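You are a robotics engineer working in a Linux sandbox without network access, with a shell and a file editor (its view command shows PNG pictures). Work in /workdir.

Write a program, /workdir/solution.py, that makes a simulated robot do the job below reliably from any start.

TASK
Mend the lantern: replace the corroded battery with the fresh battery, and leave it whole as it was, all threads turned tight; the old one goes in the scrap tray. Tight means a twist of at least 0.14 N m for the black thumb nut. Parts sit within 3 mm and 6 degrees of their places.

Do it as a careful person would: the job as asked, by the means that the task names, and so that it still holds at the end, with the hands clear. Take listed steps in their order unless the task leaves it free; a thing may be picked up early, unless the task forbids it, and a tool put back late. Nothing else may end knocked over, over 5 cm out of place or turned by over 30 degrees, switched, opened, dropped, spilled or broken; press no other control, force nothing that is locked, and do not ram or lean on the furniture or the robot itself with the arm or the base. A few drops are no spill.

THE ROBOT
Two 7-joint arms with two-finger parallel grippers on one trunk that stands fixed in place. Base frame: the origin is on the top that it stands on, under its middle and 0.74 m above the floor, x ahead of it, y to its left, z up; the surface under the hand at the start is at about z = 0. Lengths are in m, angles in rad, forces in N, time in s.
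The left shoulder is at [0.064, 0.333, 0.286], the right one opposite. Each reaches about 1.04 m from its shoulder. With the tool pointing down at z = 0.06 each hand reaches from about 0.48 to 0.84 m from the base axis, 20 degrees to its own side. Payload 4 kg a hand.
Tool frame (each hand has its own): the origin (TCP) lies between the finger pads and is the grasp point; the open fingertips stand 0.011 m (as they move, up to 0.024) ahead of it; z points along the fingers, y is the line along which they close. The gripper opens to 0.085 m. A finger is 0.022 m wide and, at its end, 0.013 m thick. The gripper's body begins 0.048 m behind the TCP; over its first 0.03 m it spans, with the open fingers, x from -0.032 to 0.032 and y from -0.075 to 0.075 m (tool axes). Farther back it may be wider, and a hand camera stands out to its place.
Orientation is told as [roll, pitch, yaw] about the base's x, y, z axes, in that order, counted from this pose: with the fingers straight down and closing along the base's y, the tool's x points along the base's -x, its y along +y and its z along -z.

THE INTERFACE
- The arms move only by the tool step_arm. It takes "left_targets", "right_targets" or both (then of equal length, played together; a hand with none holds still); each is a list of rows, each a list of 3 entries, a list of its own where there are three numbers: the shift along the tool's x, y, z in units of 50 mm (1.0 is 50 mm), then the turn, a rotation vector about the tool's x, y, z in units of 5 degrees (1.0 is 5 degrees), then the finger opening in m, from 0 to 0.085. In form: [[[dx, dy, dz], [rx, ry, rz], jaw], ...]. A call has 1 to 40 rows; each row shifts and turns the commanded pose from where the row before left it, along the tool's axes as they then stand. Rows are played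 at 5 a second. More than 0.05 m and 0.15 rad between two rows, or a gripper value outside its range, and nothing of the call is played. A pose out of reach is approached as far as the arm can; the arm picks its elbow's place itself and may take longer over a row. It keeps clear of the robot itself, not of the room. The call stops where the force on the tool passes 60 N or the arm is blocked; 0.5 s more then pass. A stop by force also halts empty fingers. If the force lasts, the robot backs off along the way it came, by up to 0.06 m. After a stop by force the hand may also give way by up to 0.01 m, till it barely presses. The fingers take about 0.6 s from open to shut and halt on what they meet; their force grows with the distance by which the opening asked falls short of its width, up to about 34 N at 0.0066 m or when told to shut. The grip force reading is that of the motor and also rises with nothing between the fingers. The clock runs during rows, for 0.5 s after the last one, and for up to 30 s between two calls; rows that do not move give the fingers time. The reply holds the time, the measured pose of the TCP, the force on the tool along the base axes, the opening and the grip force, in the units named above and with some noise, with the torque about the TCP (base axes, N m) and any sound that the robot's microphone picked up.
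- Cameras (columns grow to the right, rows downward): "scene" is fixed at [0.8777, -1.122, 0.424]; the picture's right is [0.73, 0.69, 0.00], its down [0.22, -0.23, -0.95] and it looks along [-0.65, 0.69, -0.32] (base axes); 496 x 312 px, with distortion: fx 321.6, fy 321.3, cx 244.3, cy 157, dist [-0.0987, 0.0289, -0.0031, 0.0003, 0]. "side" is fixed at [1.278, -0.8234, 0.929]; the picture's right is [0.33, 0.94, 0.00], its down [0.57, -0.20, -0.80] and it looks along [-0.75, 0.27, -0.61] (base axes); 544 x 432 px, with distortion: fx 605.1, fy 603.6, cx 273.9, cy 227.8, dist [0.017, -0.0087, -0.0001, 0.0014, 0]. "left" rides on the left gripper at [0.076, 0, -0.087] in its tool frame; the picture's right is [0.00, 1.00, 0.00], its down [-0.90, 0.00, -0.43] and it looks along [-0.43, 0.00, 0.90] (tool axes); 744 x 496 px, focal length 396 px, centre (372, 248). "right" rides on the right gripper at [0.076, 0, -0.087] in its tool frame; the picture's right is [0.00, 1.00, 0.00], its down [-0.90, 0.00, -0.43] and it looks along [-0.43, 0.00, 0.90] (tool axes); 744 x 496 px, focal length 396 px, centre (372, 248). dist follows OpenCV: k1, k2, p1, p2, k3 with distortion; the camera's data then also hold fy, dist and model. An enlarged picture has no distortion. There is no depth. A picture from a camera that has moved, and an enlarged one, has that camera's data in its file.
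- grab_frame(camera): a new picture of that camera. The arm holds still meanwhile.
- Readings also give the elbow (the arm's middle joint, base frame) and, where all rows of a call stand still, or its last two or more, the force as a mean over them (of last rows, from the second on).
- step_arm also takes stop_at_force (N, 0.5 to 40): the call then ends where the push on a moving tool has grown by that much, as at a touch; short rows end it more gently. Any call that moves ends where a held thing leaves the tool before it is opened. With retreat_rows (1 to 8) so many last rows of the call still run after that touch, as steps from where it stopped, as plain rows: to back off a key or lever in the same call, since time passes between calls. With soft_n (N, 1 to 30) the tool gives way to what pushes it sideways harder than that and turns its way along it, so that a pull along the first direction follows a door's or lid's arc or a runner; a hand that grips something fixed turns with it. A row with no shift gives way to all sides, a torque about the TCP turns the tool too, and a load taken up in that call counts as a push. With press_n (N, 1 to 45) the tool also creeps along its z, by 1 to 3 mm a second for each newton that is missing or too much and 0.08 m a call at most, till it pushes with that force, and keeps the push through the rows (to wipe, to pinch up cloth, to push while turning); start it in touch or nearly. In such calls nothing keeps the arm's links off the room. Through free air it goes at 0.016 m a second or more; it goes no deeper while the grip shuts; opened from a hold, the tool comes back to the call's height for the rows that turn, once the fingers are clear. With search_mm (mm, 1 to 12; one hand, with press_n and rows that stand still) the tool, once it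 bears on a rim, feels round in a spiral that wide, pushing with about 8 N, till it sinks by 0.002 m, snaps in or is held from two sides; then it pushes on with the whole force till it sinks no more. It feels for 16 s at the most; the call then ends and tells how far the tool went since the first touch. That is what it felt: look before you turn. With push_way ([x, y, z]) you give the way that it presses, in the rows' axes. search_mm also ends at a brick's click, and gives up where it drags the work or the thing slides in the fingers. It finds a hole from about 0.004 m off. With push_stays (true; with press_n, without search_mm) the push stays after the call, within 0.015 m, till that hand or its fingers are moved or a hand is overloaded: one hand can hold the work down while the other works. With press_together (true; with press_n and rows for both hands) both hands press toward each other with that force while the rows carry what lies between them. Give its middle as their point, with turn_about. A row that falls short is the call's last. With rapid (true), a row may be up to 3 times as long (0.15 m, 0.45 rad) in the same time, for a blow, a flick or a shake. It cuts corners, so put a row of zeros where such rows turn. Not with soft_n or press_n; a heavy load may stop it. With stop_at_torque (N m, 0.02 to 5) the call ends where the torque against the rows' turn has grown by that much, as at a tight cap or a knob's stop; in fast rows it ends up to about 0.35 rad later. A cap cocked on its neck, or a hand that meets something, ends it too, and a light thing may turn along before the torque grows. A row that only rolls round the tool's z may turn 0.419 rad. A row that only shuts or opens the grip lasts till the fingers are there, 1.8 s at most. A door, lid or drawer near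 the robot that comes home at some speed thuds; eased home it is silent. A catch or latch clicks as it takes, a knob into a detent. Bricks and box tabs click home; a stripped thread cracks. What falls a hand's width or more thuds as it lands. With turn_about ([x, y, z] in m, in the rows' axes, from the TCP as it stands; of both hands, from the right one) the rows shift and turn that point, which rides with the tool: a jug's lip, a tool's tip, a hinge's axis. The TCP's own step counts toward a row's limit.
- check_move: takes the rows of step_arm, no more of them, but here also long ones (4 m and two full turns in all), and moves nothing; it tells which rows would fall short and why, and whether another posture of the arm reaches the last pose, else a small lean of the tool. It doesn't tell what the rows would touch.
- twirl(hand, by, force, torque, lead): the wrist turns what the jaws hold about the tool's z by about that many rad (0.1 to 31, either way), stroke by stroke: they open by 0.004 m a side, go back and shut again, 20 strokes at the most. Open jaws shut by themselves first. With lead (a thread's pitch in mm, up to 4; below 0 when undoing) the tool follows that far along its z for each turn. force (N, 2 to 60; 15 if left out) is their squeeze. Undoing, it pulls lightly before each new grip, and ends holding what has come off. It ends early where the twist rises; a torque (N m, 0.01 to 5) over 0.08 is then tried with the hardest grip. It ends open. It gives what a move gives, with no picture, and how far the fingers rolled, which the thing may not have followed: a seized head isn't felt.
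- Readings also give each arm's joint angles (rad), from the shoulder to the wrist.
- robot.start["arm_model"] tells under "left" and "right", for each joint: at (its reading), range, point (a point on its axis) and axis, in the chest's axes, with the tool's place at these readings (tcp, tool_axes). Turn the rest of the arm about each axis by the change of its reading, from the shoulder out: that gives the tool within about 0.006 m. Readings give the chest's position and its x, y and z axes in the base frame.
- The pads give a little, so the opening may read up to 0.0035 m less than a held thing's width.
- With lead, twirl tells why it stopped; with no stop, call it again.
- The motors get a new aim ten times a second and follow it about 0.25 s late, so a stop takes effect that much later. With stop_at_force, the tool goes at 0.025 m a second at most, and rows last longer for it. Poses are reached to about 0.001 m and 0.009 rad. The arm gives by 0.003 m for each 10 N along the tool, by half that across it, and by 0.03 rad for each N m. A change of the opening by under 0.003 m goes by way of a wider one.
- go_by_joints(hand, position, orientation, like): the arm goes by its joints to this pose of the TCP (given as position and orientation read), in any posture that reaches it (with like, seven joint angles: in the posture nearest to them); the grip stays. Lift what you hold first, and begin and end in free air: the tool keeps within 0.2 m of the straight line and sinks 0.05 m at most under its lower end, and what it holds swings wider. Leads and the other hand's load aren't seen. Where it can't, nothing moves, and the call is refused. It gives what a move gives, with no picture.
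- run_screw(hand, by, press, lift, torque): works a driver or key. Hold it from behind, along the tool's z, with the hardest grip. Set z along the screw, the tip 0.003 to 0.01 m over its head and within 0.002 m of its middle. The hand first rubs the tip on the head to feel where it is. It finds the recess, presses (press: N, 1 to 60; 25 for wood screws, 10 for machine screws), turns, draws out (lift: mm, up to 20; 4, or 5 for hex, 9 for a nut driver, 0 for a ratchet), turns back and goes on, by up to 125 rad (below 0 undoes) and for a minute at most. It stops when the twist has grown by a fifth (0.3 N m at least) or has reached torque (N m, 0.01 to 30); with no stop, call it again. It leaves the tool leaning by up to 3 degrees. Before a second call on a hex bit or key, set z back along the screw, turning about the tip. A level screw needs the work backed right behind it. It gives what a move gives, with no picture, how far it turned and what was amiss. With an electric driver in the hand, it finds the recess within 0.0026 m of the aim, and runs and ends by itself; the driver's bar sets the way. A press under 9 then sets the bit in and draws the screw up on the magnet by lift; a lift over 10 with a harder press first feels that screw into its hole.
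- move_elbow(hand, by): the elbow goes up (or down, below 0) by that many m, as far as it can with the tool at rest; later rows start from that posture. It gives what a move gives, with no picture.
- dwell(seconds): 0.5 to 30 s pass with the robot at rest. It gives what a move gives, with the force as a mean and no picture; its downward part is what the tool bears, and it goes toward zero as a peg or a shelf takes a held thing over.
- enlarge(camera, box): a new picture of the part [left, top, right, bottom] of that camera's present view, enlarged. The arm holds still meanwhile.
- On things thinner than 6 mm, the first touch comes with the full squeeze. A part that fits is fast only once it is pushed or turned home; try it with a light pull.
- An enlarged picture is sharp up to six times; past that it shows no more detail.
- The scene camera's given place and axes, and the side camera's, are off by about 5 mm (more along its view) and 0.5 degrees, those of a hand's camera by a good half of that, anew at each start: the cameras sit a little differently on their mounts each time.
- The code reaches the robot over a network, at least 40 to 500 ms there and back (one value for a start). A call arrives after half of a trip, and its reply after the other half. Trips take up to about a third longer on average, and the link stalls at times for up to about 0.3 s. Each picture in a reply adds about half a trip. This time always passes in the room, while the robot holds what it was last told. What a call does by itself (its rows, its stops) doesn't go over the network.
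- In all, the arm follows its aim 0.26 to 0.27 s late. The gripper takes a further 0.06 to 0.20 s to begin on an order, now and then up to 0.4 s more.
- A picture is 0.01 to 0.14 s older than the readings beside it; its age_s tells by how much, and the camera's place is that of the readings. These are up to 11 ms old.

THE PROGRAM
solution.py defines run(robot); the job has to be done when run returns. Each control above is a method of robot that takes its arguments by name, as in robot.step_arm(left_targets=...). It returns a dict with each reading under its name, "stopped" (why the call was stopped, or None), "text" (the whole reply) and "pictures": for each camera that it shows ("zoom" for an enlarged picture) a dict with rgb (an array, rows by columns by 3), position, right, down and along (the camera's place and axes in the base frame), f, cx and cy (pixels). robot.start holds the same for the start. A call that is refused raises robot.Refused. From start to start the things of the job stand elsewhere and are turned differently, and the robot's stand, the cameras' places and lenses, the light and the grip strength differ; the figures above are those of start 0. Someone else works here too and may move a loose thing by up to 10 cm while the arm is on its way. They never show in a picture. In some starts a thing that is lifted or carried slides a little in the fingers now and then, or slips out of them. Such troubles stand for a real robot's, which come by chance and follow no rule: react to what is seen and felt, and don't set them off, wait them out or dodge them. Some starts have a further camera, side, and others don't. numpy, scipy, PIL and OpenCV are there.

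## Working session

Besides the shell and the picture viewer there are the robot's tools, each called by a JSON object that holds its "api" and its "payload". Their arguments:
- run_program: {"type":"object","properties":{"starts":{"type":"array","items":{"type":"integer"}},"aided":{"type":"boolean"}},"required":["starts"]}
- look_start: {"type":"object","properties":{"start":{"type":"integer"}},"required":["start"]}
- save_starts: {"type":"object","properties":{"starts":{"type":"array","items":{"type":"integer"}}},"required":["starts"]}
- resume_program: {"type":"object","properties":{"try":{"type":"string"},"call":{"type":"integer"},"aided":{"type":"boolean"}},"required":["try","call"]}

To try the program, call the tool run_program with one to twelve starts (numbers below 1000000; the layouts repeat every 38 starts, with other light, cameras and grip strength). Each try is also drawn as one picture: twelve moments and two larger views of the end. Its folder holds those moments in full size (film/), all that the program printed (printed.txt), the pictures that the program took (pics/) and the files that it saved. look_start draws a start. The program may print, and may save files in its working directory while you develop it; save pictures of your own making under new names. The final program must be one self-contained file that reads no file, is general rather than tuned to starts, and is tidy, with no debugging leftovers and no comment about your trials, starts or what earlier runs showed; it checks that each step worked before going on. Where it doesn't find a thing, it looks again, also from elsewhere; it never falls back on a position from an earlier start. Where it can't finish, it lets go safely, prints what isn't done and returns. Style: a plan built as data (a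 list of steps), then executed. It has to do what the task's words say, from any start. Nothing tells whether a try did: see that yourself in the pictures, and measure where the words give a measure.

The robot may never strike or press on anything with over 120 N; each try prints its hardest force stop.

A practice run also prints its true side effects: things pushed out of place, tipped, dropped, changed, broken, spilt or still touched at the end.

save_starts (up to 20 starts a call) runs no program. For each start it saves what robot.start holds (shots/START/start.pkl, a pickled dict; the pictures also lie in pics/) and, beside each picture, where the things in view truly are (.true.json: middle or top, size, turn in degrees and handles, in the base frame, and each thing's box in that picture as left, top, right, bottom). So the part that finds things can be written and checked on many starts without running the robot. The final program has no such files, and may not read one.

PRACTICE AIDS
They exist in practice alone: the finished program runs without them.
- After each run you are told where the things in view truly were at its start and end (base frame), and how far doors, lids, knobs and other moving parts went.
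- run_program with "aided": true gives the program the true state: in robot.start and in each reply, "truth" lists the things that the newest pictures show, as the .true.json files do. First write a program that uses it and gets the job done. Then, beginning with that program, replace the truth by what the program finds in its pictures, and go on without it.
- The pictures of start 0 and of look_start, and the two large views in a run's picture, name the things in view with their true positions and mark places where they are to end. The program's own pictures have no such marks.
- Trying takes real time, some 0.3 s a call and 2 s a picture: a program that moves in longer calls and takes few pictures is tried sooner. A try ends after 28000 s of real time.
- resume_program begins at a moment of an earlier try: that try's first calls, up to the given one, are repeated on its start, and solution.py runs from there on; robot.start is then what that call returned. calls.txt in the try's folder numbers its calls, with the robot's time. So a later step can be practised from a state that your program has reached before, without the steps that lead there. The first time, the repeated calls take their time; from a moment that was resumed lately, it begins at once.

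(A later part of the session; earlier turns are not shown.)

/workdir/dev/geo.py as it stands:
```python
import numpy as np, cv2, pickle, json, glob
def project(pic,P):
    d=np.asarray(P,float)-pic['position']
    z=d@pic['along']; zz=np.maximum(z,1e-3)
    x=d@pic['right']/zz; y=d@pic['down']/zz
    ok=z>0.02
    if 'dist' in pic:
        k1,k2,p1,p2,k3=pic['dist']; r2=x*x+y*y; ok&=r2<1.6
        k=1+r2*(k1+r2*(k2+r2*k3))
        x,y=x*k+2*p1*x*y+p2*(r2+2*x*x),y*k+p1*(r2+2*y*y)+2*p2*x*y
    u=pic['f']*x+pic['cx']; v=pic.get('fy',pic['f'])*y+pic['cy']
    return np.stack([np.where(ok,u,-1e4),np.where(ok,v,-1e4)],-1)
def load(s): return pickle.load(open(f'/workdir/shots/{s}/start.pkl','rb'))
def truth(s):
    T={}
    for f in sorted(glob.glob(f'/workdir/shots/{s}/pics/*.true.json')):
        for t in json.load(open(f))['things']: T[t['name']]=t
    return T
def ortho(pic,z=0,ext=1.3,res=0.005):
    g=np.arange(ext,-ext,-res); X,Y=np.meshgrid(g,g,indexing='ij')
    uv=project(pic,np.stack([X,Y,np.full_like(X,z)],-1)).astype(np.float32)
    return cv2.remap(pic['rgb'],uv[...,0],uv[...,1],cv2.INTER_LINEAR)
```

View /workdir/pics/lay.png

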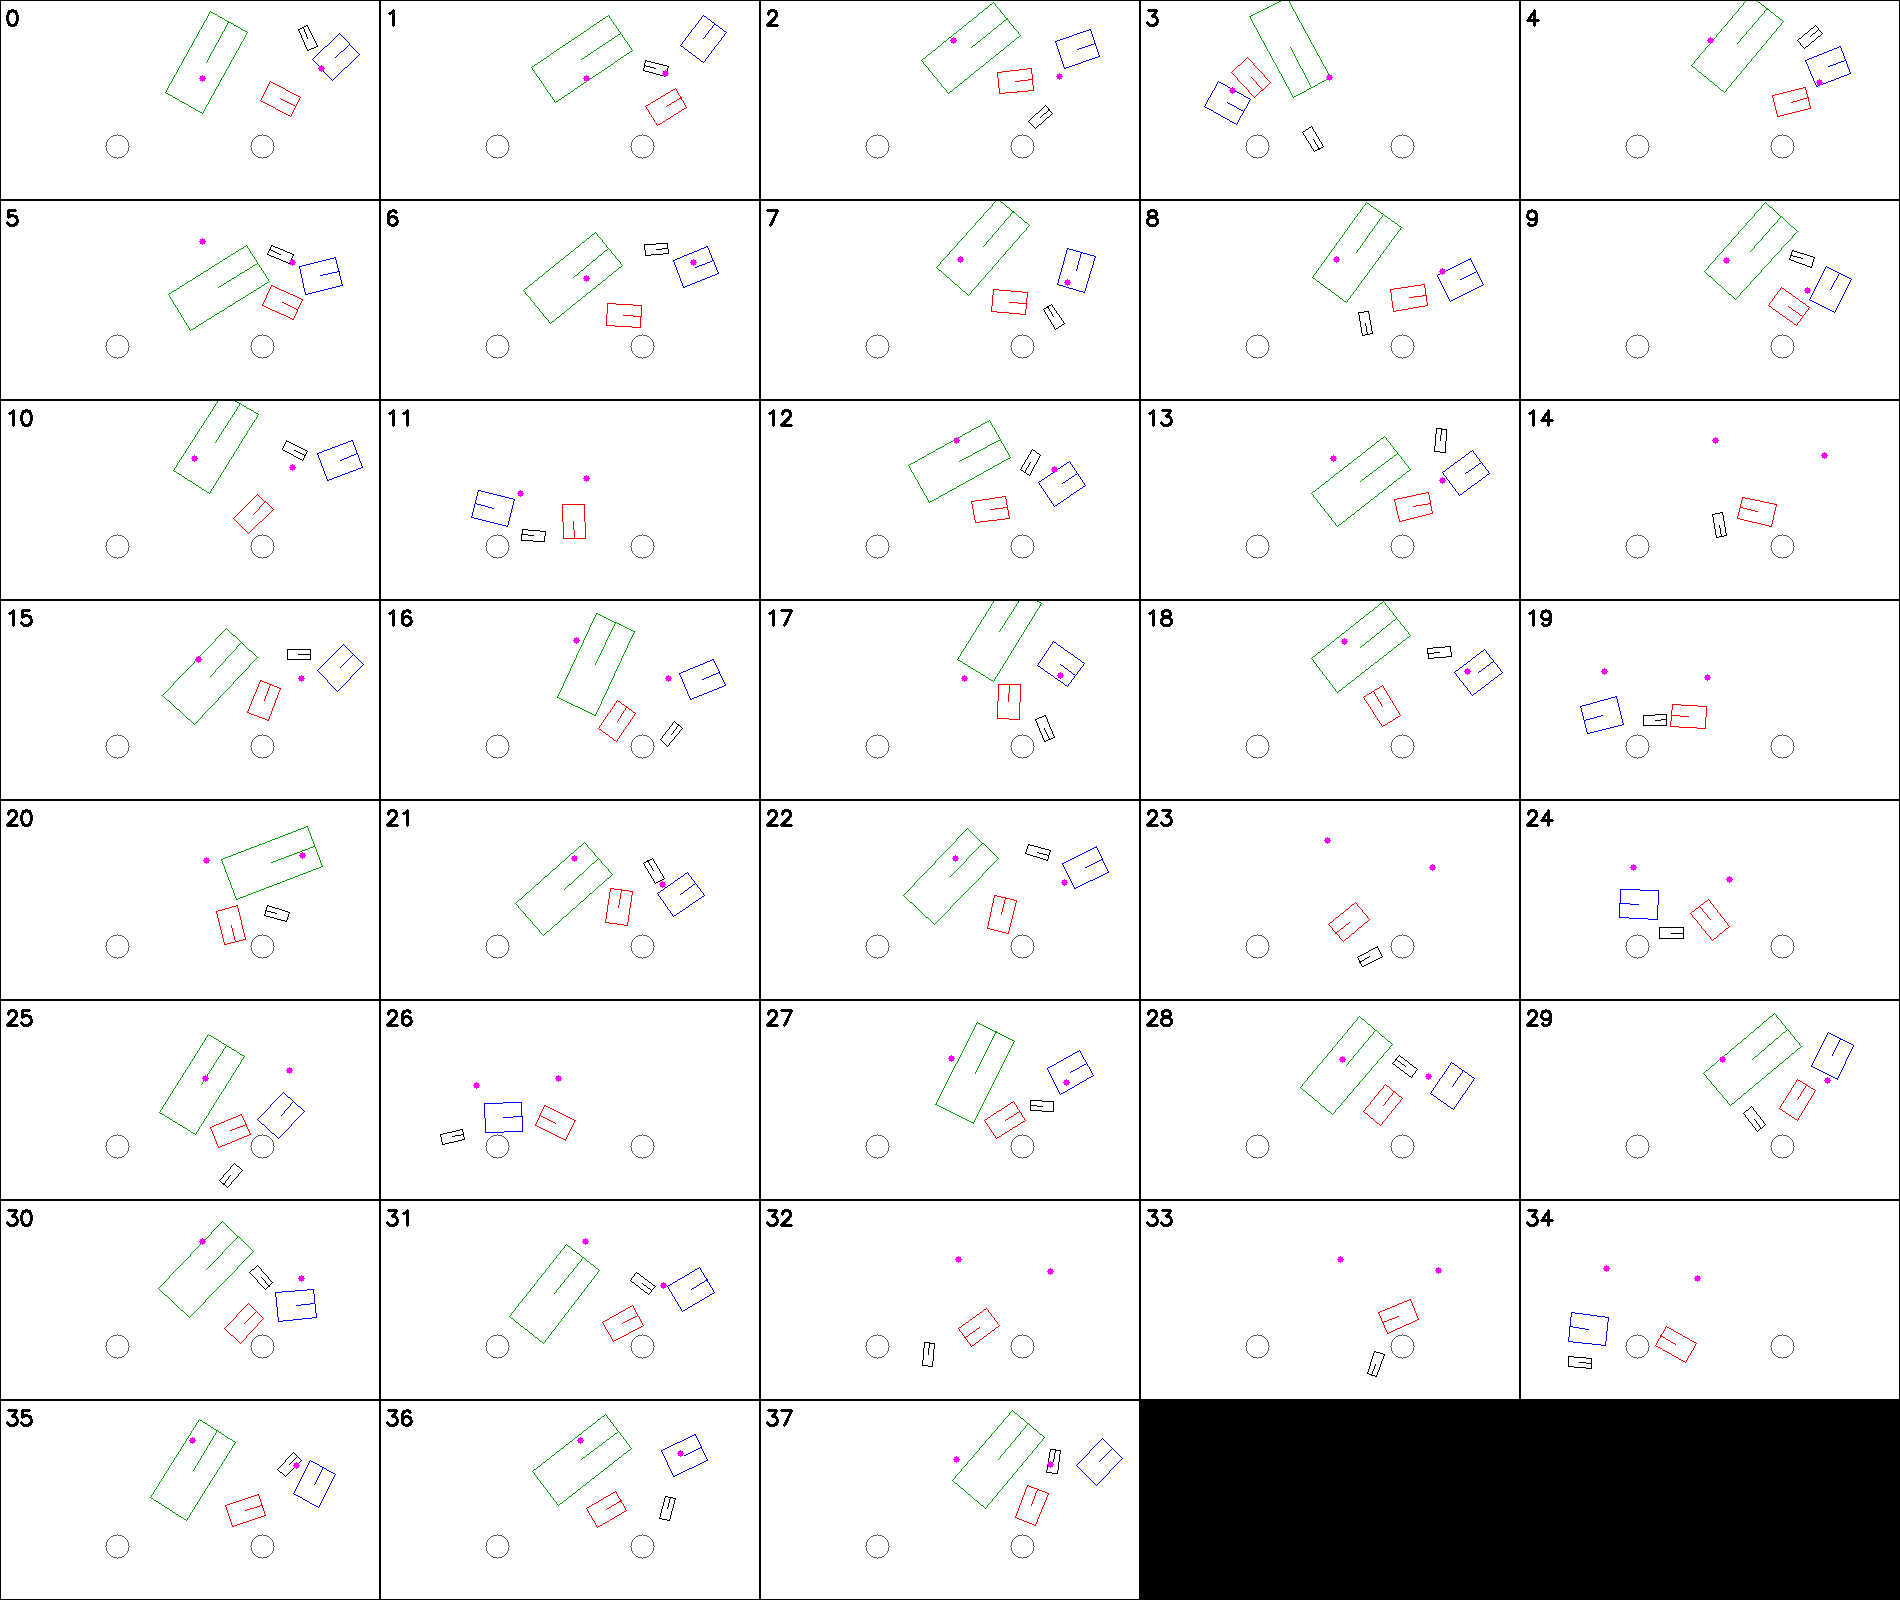

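```bash
cd /workdir; cat tile.py; cat dev/o2.py; python3 tile.py pics/t.png 2 744 start0/pics/000_scene.png start0/pics/000_side.png start0/pics/000_left.png start0/pics/000_right.png; python3 -c "
import pickle
s=pickle.load(open('shots/0/start.pkl','rb'))
print(s.keys()); print(s['arm_model']); print({k:(v if k!='rgb' else v.shape) for k,v in s['pictures']['right'].items()}); print({k:(v if k!='rgb' else v.shape) for k,v in s['pictures']['side'].items()})
"
```

```text
import sys,cv2,numpy as np
# tile.py out cols width files...
out,cols,w=sys.argv[1],int(sys.argv[2]),int(sys.argv[3])
ims=[]
for f in sys.argv[4:]:
    im=cv2.imread(f); h=int(w*2/3)
    s=min(w/im.shape[1],h/im.shape[0])
    im=cv2.resize(im,None,fx=s,fy=s,interpolation=cv2.INTER_AREA if s<1 else cv2.INTER_CUBIC)
    c=np.zeros((h,w,3),np.uint8); c[:im.shape[0],:im.shape[1]]=im[:h,:w]
    cv2.putText(c,f.split('/')[-1][:-4],(5,18),0,0.55,(0,255,255),1); ims.append(c)
while len(ims)%cols: ims.append(np.zeros_like(ims[0]))
cv2.imwrite(out,np.vstack([np.hstack(ims[i:i+cols]) for i in range(0,len(ims),cols)]))
import sys; sys.path.insert(0,'/workdir/dev')
from geo import *
rows=[]
for s in map(int,sys.argv[1:]):
    st=load(s); r=[]
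    for c in('scene','side','left','right'):
        p=st['pictures'][c]; im=cv2.resize(p['rgb'],(330,220),interpolation=cv2.INTER_AREA); o=ortho(p,0,1.32,0.008)[:330,:330]
        cv2.circle(o,(165,165),3,(255,0,255),-1)
        t=np.vstack([im,o]); cv2.putText(t,f'{s} {c}',(3,15),0,0.5,(255,255,0),1); r.append(t)
    rows.append(np.hstack(r))
cv2.imwrite('pics/t.png',np.vstack(rows)[...,::-1])
dict_keys(['stopped', 'text', 'time', 'left_position', 'left_orientation', 'left_contact_force', 'left_wrist_torque', 'left_grip_width', 'left_finger_force', 'left_joint angles', 'left_elbow', 'right_position', 'right_orientation', 'right_contact_force', 'right_wrist_torque', 'right_grip_width', 'right_finger_force', 'right_joint angles', 'right_elbow', 'chest position', 'chest axes', 'pictures', 'arm_model'])
{'left': {'at': [0.89378, 0.45082, 0.00349, 1.13499, -0.00192, 1.55439, 2.25095], 'range': [[-3.05433, 3.05433], [-2.19911, 2.19911], [-3.05433, 3.05433], [0.03491, 2.53073], [-3.05433, 3.05433], [-2.04204, 2.04204], [-3.05433, 3.05433]], 'point': [[0.06, 0.33, -0.1283], [0.0642, 0.3334, 0.0], [0.1266, 0.2659, 0.1894], [0.1791, 0.1905, 0.3788], [0.3052, 0.0244, 0.3756], [0.3717, -0.058, 0.374], [0.3716, -0.0584, 0.2066]], 'axis': [[0.0, 0.0, -1.0], [0.7794, 0.6265, 0.0], [0.273, -0.3396, 0.9001], [0.7774, 0.629, 0.0015], [0.629, -0.7773, -0.0149], [0.7774, 0.629, -0.0004], [0.0006, -0.0014, -1.0]], 'slides': [False, False, False, False, False, False, False], 'tcp': [0.3717, -0.0586, 0.0645], 'tool_axes': [[-1.0, -0.0001, -0.0006], [-0.0001, 1.0, -0.0014], [0.0006, -0.0014, -1.0]]}, 'right': {'at': [-0.30561, 0.33109, 0.5037, 1.32366, -0.15778, 1.52594, -2.34852], 'range': [[-3.05433, 3.05433], [-2.19911, 2.19911], [-3.05433, 3.05433], [0.03491, 2.53073], [-3.05433, 3.05433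], [-2.04204, 2.04204], [-3.05433, 3.05433]], 'point': [[0.06, -0.33, -0.1283], [0.0584, -0.3351, 0.0], [0.1217, -0.3618, 0.199], [0.1914, -0.3779, 0.3969], [0.3419, -0.5218, 0.3866], [0.4163, -0.5971, 0.3819], [0.4164, -0.597, 0.2145]], 'axis': [[0.0, 0.0, 1.0], [0.3009, 0.9537, 0.0], [-0.31, 0.0978, -0.9457], [0.6988, 0.6979, -0.1569], [-0.7009, 0.7119, 0.0446], [0.7126, 0.7016, 0.0001], [-0.0003, 0.0001, 1.0]], 'slides': [False, False, False, False, False, False, False], 'tcp': [0.4165, -0.597, 0.0724], 'tool_axes': [[-1.0, 0.0001, -0.0003], [0.0001, 1.0, -0.0001], [0.0003, -0.0001, -1.0]]}}
{'position': array([ 0.3397, -0.5977,  0.4452]), 'right': array([-2.e-04,  1.e+00,  4.e-04]), 'down': array([0.9025, 0.    , 0.4308]), 'along': array([ 4.308e-01,  4.000e-04, -9.025e-01]), 'f': 395.9, 'cx': 372.0, 'cy': 248.0, 'age_s': 0.086, 'rgb': (496, 744, 3)}
{'position': array([ 1.278 , -0.8234,  0.929 ]), 'right': array([0.3335, 0.9427, 0.    ]), 'down': array([ 0.5717, -0.2022, -0.7952]), 'along': array([-0.7496,  0.2652, -0.6064]), 'f': 605.1, 'cx': 273.9, 'cy': 227.8, 'fy': 603.6, 'dist': array([ 0.017 , -0.0087, -0.0001,  0.0014,  0.    ]), 'model': 'radial', 'age_s': 0.102, 'rgb': (432, 544, 3)}
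```

View /workdir/pics/t.png

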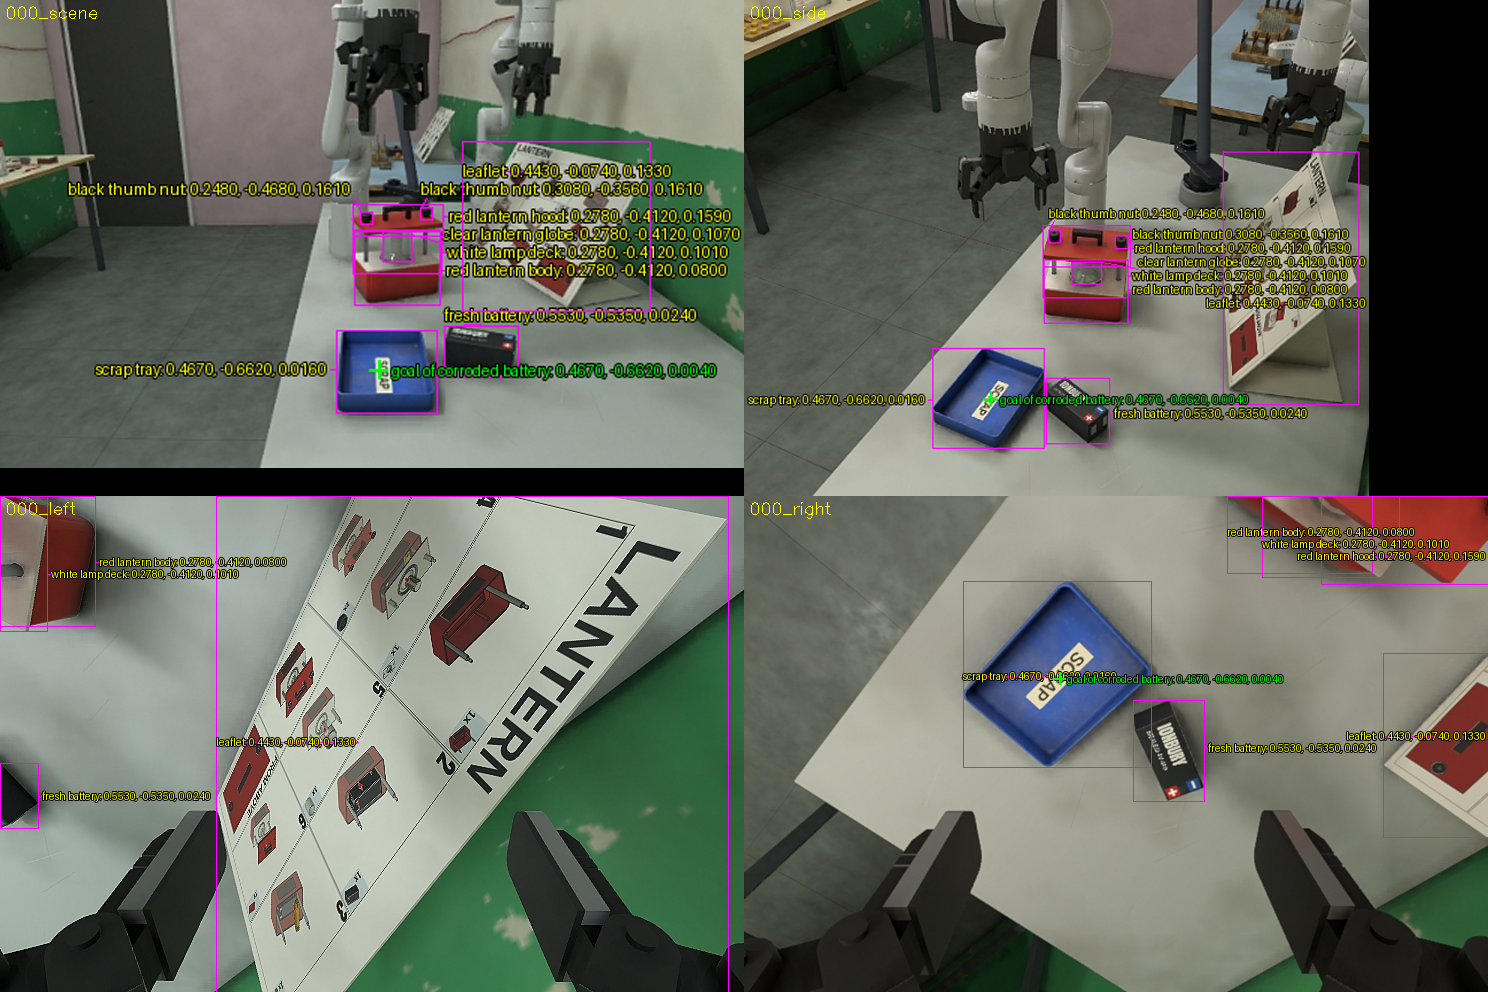

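```bash
cd /workdir; ls runs/*/s_*.png | tr '\n' ' '; python3 tile.py pics/t.png 3 620 runs/006_start0/s_b0.png runs/006_start0/s_b1.png runs/009_start0/s_nonuts.png runs/009_start0/s_hoodup.png runs/009_start0/s_hoodpark.png runs/009_start0/s_globe0.png runs/009_start0/s_globeup.png runs/009_start0/s_globepark.png runs/009_start0/s_deck0.png runs/009_start0/s_deckup.png runs/009_start0/s_deckpark.png runs/009_start0/s_in0.png
```

```text
runs/006_start0/s_b0.png runs/006_start0/s_b1.png runs/006_start0/s_b2.png runs/006_start0/s_n0.png runs/006_start0/s_n1.png runs/006_start0/s_n2.png runs/006_start0/s_s0.png runs/006_start0/s_t0.png runs/006_start0/s_t1.png runs/006_start0/s_t2.png runs/007_start0/s_n0off.png runs/007_start0/s_n0park.png runs/007_start0/s_n0s0.png runs/007_start0/s_n0s3.png runs/007_start0/s_n0s6.png runs/007_start0/s_n0soff.png runs/007_start0/s_n1off.png runs/007_start0/s_n1park.png runs/007_start0/s_n1s0.png runs/007_start0/s_n1soff.png runs/007_start0/s_nonuts.png runs/007_start38/s_n0off.png runs/007_start38/s_n0park.png runs/007_start38/s_n0s0.png runs/007_start38/s_n0s3.png runs/007_start38/s_n0s6.png runs/007_start38/s_n0soff.png runs/007_start38/s_n1off.png runs/007_start38/s_n1park.png runs/007_start38/s_n1s0.png runs/007_start38/s_n1soff.png runs/007_start38/s_nonuts.png runs/008_start0/s_n0off.png runs/008_start0/s_n0park.png runs/008_start0/s_n0s6.png runs/008_start0/s_n0s7.png runs/008_start0/s_n1off.png runs/008_start0/s_n1park.png runs/008_start0/s_n1s6.png runs/008_start0/s_n1s7.png runs/008_start0/s_nonut_s.png runs/008_start0/s_nonuts.png runs/008_start0/s_nonutz.png runs/009_start0/s_deck0.png runs/009_start0/s_deck_c.png runs/009_start0/s_deck_s.png runs/009_start0/s_deckpark.png runs/009_start0/s_deckup.png runs/009_start0/s_deckup_c.png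 runs/009_start0/s_globe0.png runs/009_start0/s_globe1.png runs/009_start0/s_globe_c.png runs/009_start0/s_globe_s.png runs/009_start0/s_globepark.png runs/009_start0/s_globeup.png runs/009_start0/s_hoodpark.png runs/009_start0/s_hoodup.png runs/009_start0/s_hoodup_c.png runs/009_start0/s_hoodup_s.png runs/009_start0/s_in0.png runs/009_start0/s_in1.png runs/009_start0/s_in2.png runs/009_start0/s_in_c.png runs/009_start0/s_in_s.png runs/009_start0/s_inz0.png runs/009_start0/s_inz1.png runs/009_start0/s_inz2.png runs/009_start0/s_nonuts.png runs/009_start0/s_nonutz.png runs/010_start0/s_hand0.png runs/010_start0/s_hand1.png runs/010_start0/s_hand2.png runs/011_start0/s_bar0.png runs/011_start0/s_bar1.png runs/011_start0/s_bar2.png runs/011_start0/s_bar3.png runs/011_start0/s_bat0.png runs/011_start0/s_bat1.png runs/011_start0/s_bat1c.png runs/011_start0/s_bat1s.png runs/011_start0/s_bat2.png runs/011_start0/s_bat2c.png runs/011_start0/s_bat2s.png runs/013_start0/s_bar3.png runs/013_start0/s_bat2.png runs/013_start0/s_bat2s.png runs/013_start0/s_bat3.png runs/013_start0/s_bat4.png runs/013_start0/s_bat5.png runs/013_start0/s_fr0.png runs/013_start0/s_fr1.png runs/013_start0/s_fr2.png runs/013_start0/s_fr3.png runs/013_start0/s_fr4.png runs/013_start0/s_fr5.png runs/013_start0/s_fr6.png runs/014_start0/s_f110.png runs/014_start0/s_f150.png runs/014_start0/s_f85.png runs/014_start0/s_fg.png runs/014_start0/s_fh0.png runs/014_start0/s_fh1.png runs/014_start0/s_fh2.png runs/014_start0/s_fh3.png runs/014_start0/s_fh4.png runs/014_start0/s_fr1.png runs/014_start0/s_fr2.png runs/014_start0/s_fr3.png runs/015_start0/s_f.png runs/015_start0/s_fg.png runs/015_start0/s_fh0.png runs/015_start0/s_fh1.png runs/015_start0/s_fh2.png runs/015_start0/s_fh3.png runs/015_start0/s_fr1.png runs/015_start0/s_fr2.png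 runs/015_start0/s_fr3.png runs/015_start0/s_fr4.png runs/015_start0/s_fr5.png runs/015_start0/s_fr6.png runs/016_start0/s_e0.png runs/016_start0/s_e1.png runs/016_start0/s_e2.png runs/016_start0/s_e3.png runs/016_start0/s_e4.png runs/016_start0/s_ec0.png runs/016_start0/s_ec1.png runs/016_start0/s_ec2.png runs/016_start0/s_ec3.png runs/016_start0/s_ez0.png runs/016_start0/s_ez1.png runs/016_start0/s_ez2.png runs/016_start0/s_ez3.png runs/016_start0/s_ez4.png runs/017_start0/s_aheld.png runs/017_start0/s_aon.png runs/017_start0/s_aover.png runs/017_start0/s_bheld.png runs/017_start0/s_bon.png runs/017_start0/s_bover.png runs/017_start0/s_end.png runs/017_start0/s_run.png runs/017_start0/s_tw0.png runs/017_start0/s_tw1.png runs/017_start0/s_tw2.png runs/018_start0/s_aon.png runs/018_start0/s_aover.png runs/018_start0/s_aover2.png runs/018_start0/s_bon.png runs/018_start0/s_bover.png runs/018_start0/s_bover2.png runs/018_start0/s_end.png runs/018_start0/s_eng.png runs/018_start0/s_run.png runs/018_start0/s_srch.png runs/018_start0/s_tw0.png runs/018_start0/s_tw1.png runs/019_start0/s_l0.png runs/019_start0/s_l1.png runs/019_start0/s_l2.png runs/019_start0/s_l3.png runs/019_start0/s_l4.png runs/019_start0/s_l5.png runs/019_start0/s_s0.png runs/019_start0/s_s1.png runs/019_start0/s_t0.png runs/019_start0/s_t1.png runs/019_start0/s_t2.png runs/019_start0/s_t3.png runs/020_start0/s_back.png runs/020_start0/s_loose0.10.png runs/020_start0/s_loose0.15.png runs/020_start0/s_loose0.20.png runs/020_start0/s_loose0.25.png runs/020_start0/s_loose0.30.png runs/020_start0/s_press0.20.png runs/020_start0/s_press0.25.png runs/020_start0/s_press0.30.png runs/020_start0/s_press0.35.png runs/020_start0/s_tight0.06.png runs/020_start0/s_tight0.10.png runs/020_start0/s_tight0.15.png runs/020_start0/s_tight0.20.png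 runs/020_start0/s_tight0.25.png runs/020_start0/s_tight0.30.png runs/020_start0/s_twirl.png 
```

View /workdir/pics/t.png

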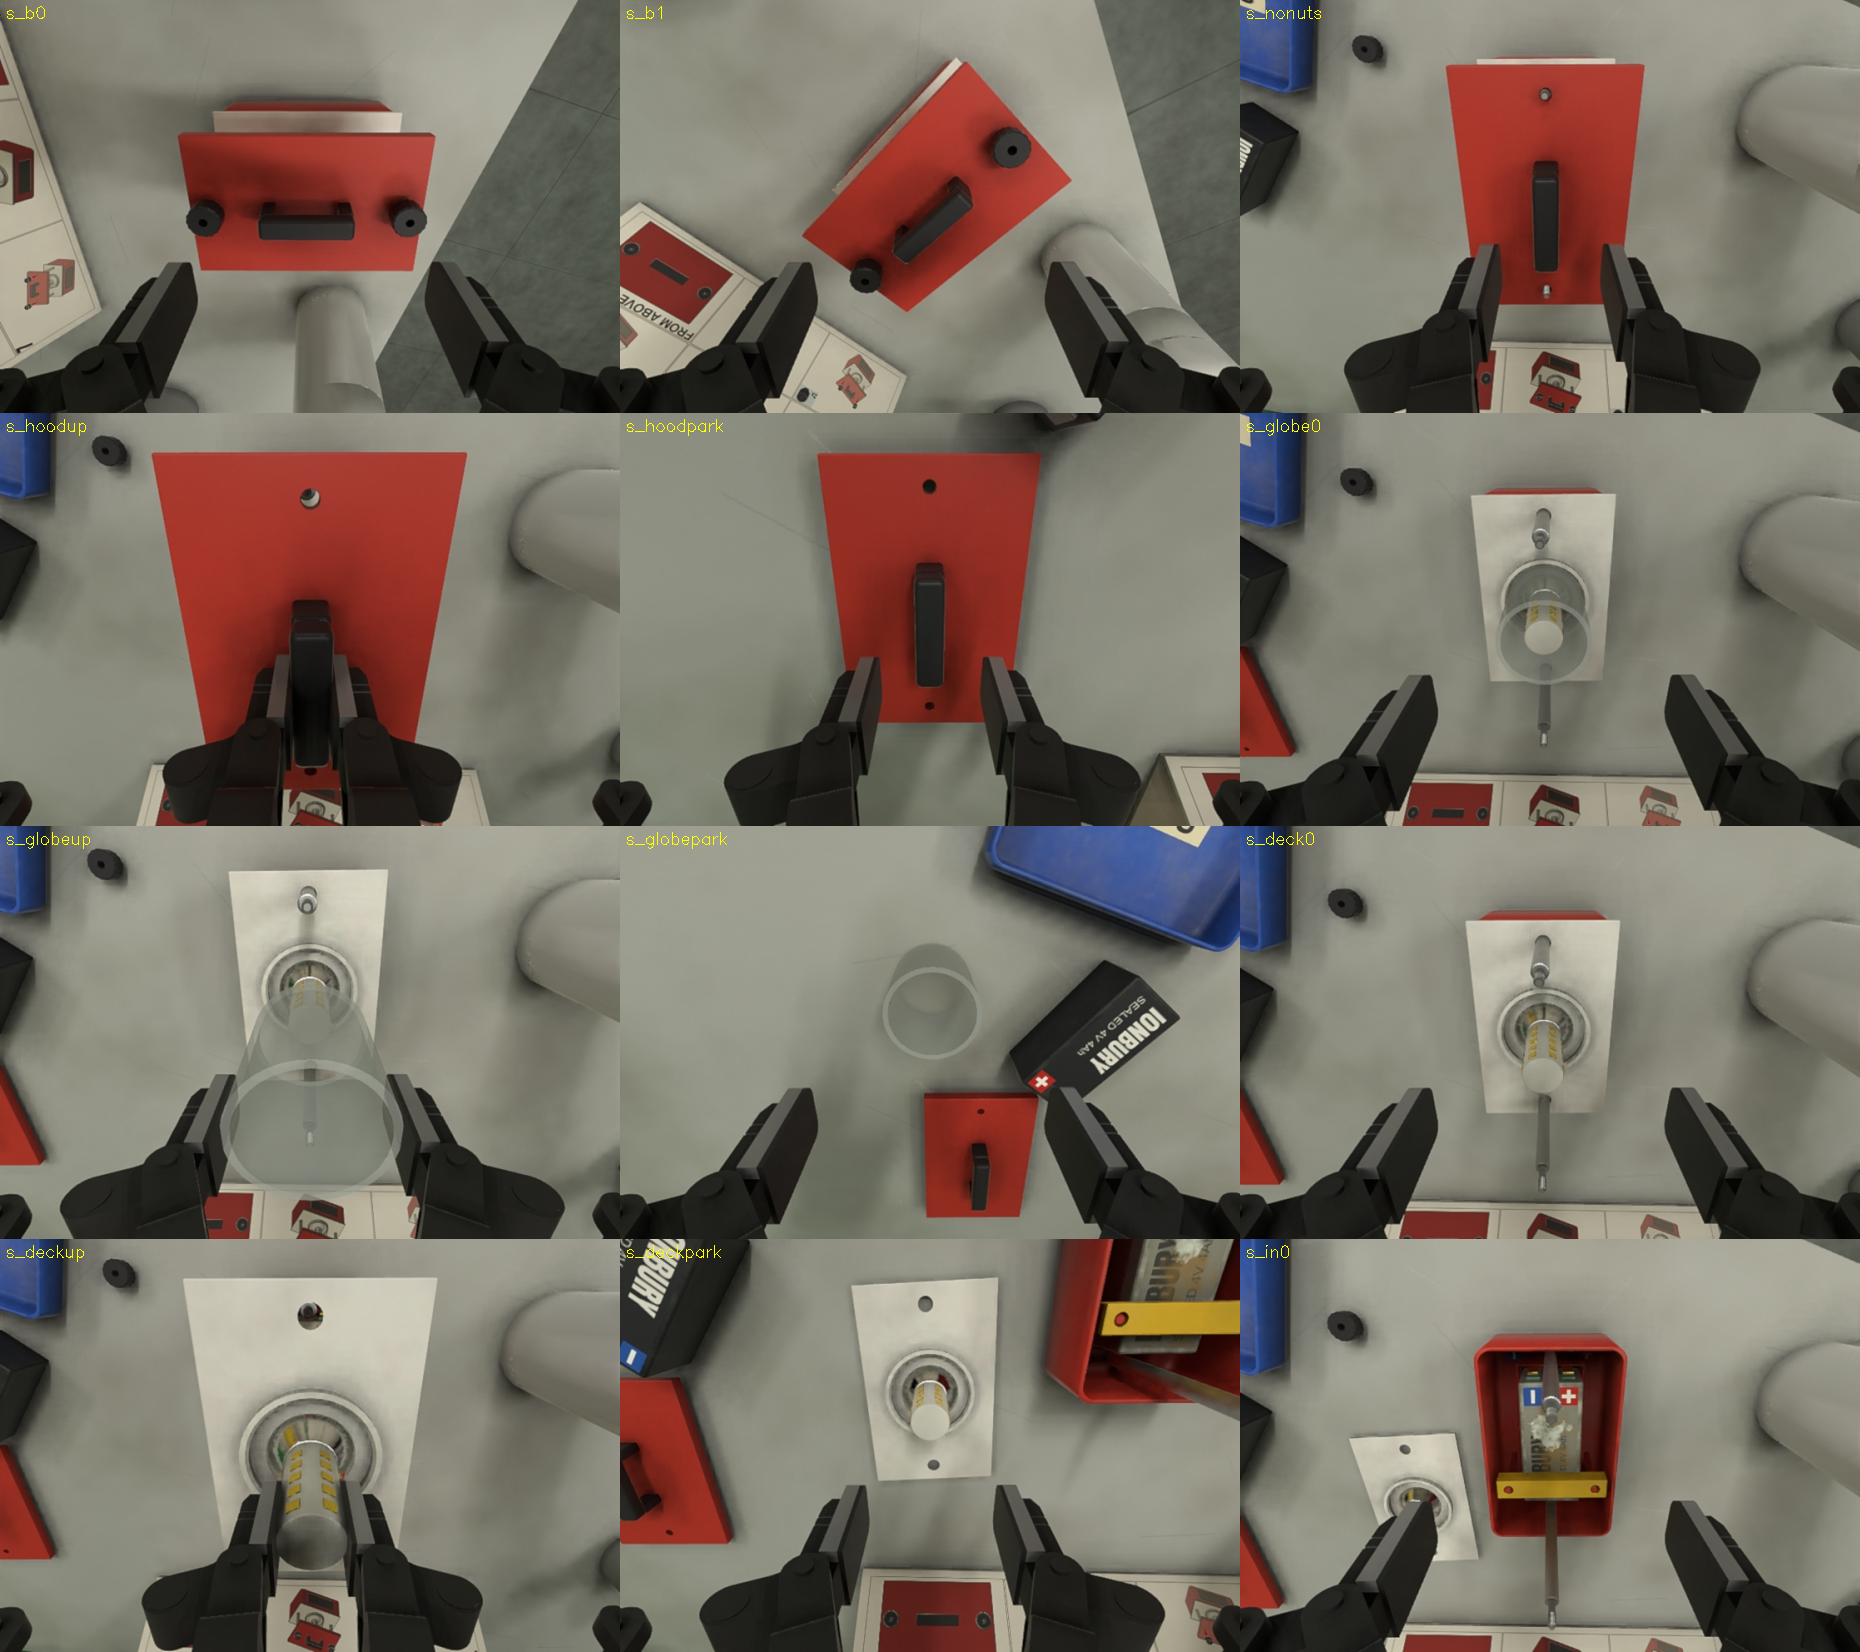

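```bash
cd /workdir; python3 tile.py pics/t.png 3 620 runs/009_start0/s_in1.png runs/011_start0/s_bar1.png runs/011_start0/s_bar2.png runs/013_start0/s_bar3.png runs/013_start0/s_bat3.png runs/013_start0/s_bat5.png runs/016_start0/s_e0.png runs/016_start0/s_e2.png runs/015_start0/s_fh1.png runs/015_start0/s_fr2.png runs/017_start0/s_aheld.png runs/018_start0/s_aover2.png
```

```text
(no output)
```

View /workdir/pics/t.png

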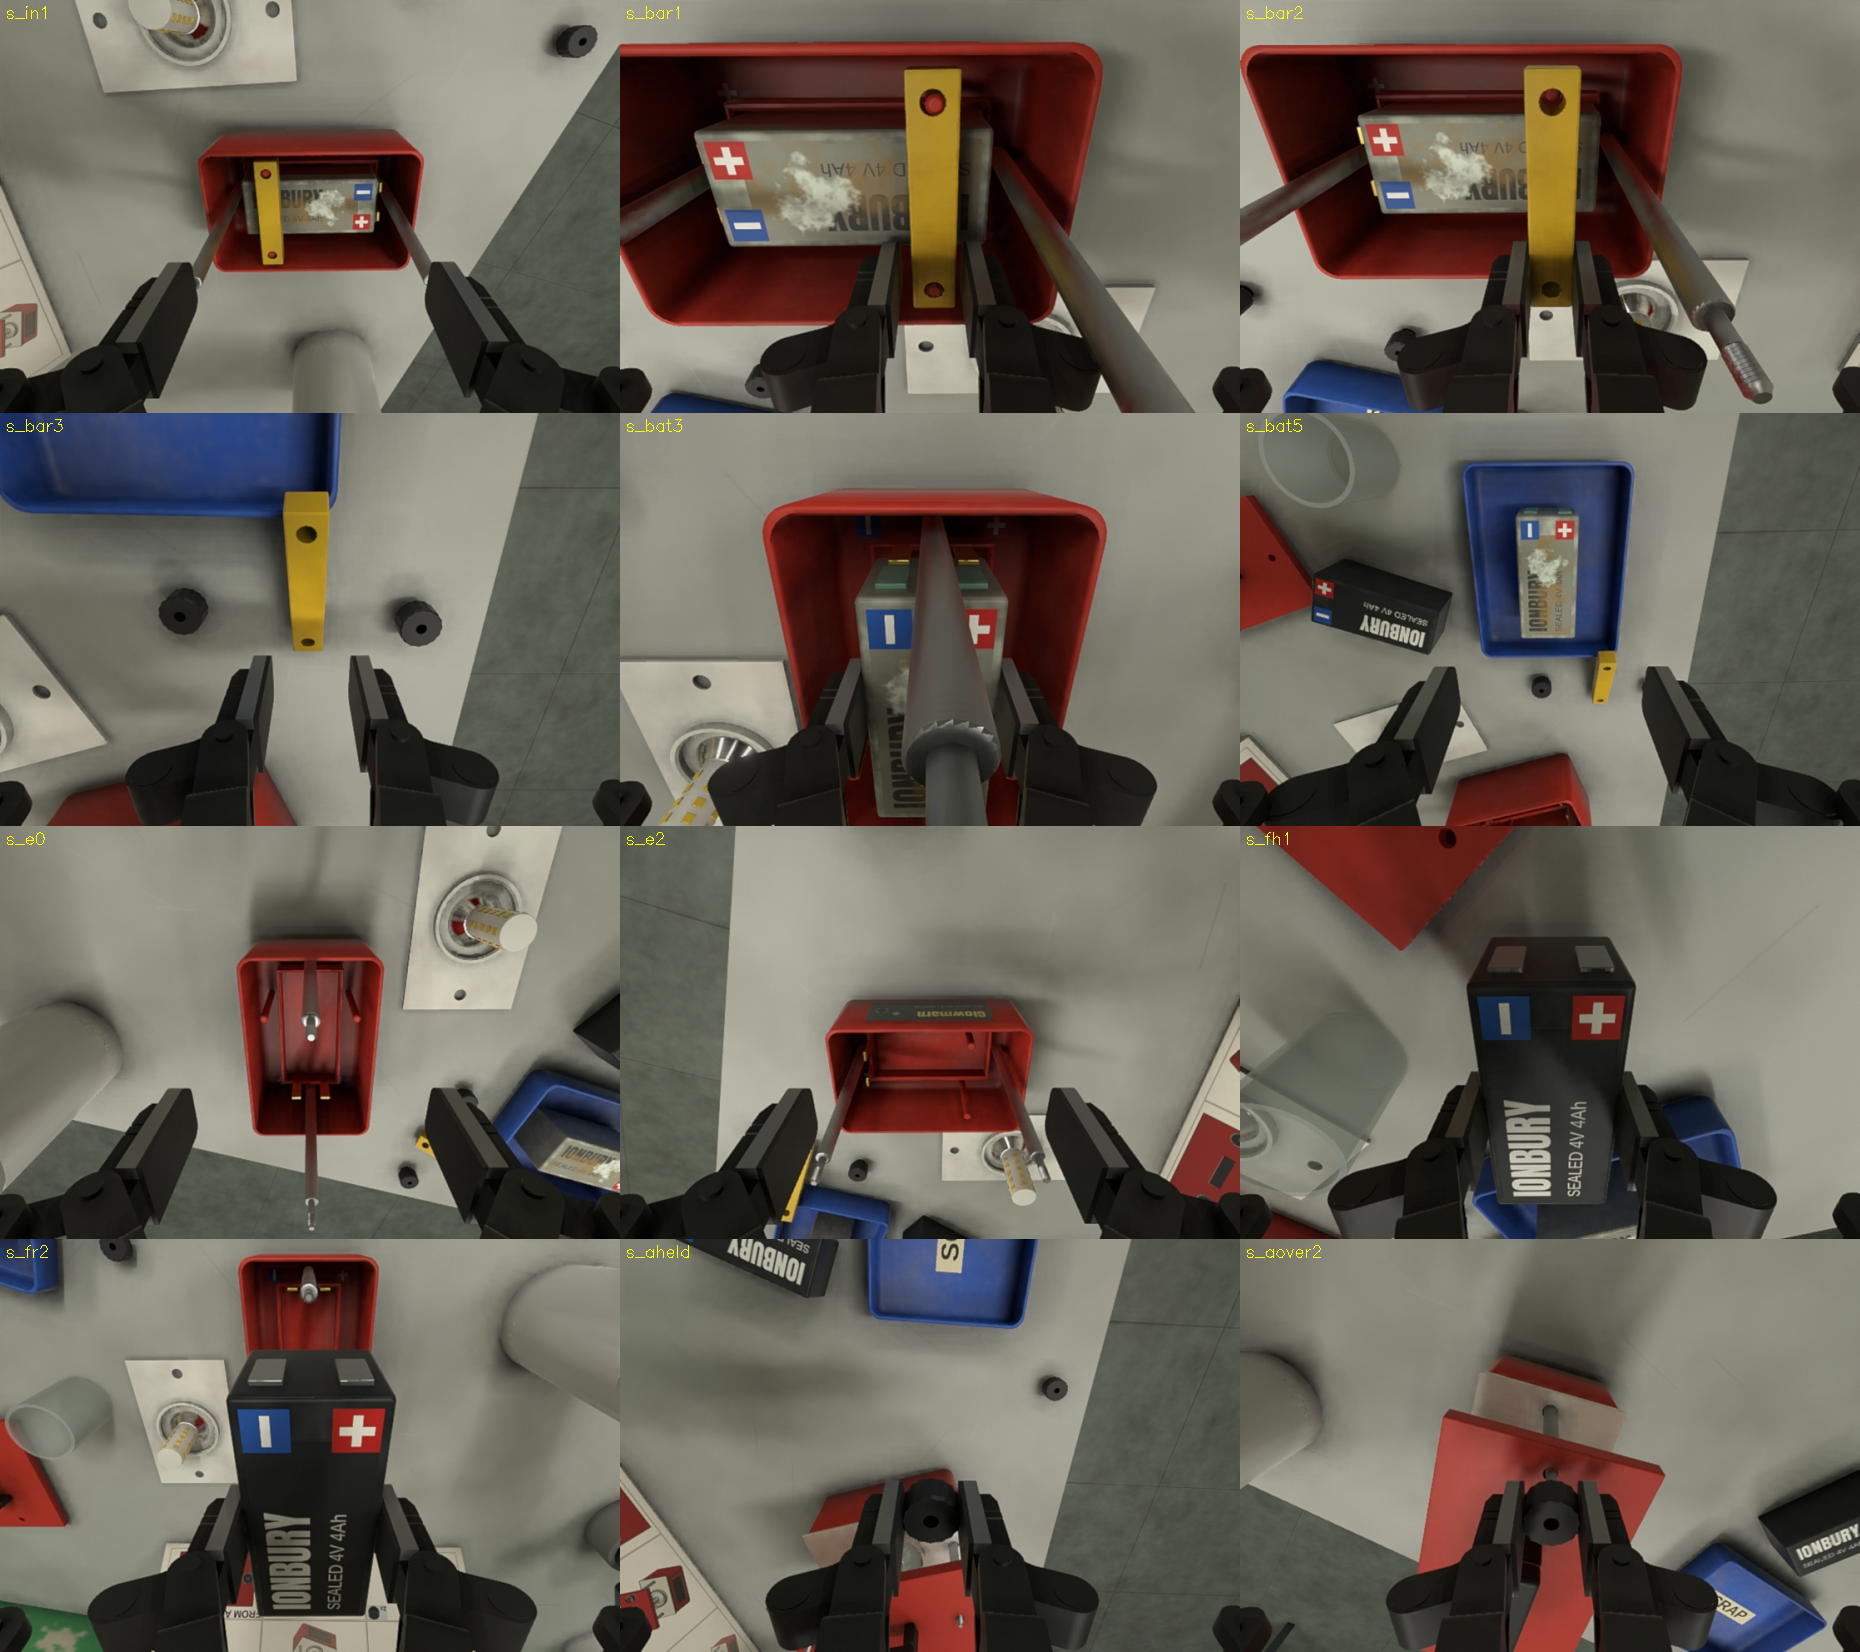

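```bash
cd /workdir; grep -l twirl dev/*.py; grep -h -i twirl runs/*/calls.txt | cut -c1-220 | head -20; grep -n -i "twirl" -A3 runs/007_start0/printed.txt | cut -c1-400 | head -40; python3 - <<'E'
import json,glob
for f in sorted(glob.glob('runs/*/log.jsonl')):
    for l in open(f):
        d=json.loads(l)
        if d['call']=='twirl':
            print(f,d['args'],round(d['real']),d['reply']['stopped'],[x for x in d['reply']['text'].split('\n') if not x.startswith(('left','right_','chest'))], [k for k in d['reply'] if not k.startswith(('left','right_'))])
E
```

```text
dev/x10.py
dev/x11.py
dev/x2.py
18 81.6 s twirl
20 148.8 s twirl
22 222.7 s twirl
99 310.1 s twirl
101 312.7 s twirl
103 315.2 s twirl
113 365.5 s twirl
115 437.7 s twirl
113 364.9 s twirl
115 436.4 s twirl
113 364.8 s twirl
115 434.8 s twirl
164 602.9 s twirl
runs/017_start0/log.jsonl {'hand': 'right', 'by': 6, 'force': 15, 'torque': 0.22, 'lead': 0.8} 21 the grip shut on nothing ['time: 310.1', 'fingers rolled: 4.189', 'strokes: 2', 'stopped: the grip shut on nothing'] ['stopped', 'text', 'time', 'chest position', 'chest axes', 'fingers rolled', 'strokes', 'truth']
runs/017_start0/log.jsonl {'hand': 'right', 'by': 18, 'force': 15, 'torque': 0.22, 'lead': 0.8} 3 the jaws are shut, and hold nothing ['time: 312.7', 'fingers rolled: 0.0', 'strokes: 0', 'stopped: the jaws are shut, and hold nothing'] ['stopped', 'text', 'time', 'chest position', 'chest axes', 'fingers rolled', 'strokes', 'truth']
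runs/017_start0/log.jsonl {'hand': 'right', 'by': 31, 'force': 15, 'torque': 0.22, 'lead': 0.8} 3 the jaws are shut, and hold nothing ['time: 315.2', 'fingers rolled: 0.0', 'strokes: 0', 'stopped: the jaws are shut, and hold nothing'] ['stopped', 'text', 'time', 'chest position', 'chest axes', 'fingers rolled', 'strokes', 'truth']
runs/018_start0/log.jsonl {'hand': 'right', 'by': 18, 'force': 15, 'torque': 0.22, 'lead': 0.8} 71 None ['time: 365.5', 'fingers rolled: 13.788', 'strokes: 5'] ['stopped', 'text', 'time', 'chest position', 'chest axes', 'fingers rolled', 'strokes', 'truth']
runs/018_start0/log.jsonl {'hand': 'right', 'by': 31, 'force': 15, 'torque': 0.22, 'lead': 0.8} 97 None ['time: 437.7', 'fingers rolled: 15.708', 'strokes: 6'] ['stopped', 'text', 'time', 'chest position', 'chest axes', 'fingers rolled', 'strokes', 'truth']
runs/020_start0/log.jsonl {'hand': 'right', 'by': 6, 'force': 15, 'torque': 0.22, 'lead': 0.8} 32 the twist at the wrist rose to the torque asked for ['time: 602.9', 'fingers rolled: 2.164', 'strokes: 3', 'stopped: the twist at the wrist rose to the torque asked for'] ['stopped', 'text', 'time', 'chest position', 'chest axes', 'fingers rolled', 'strokes', 'truth']
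```

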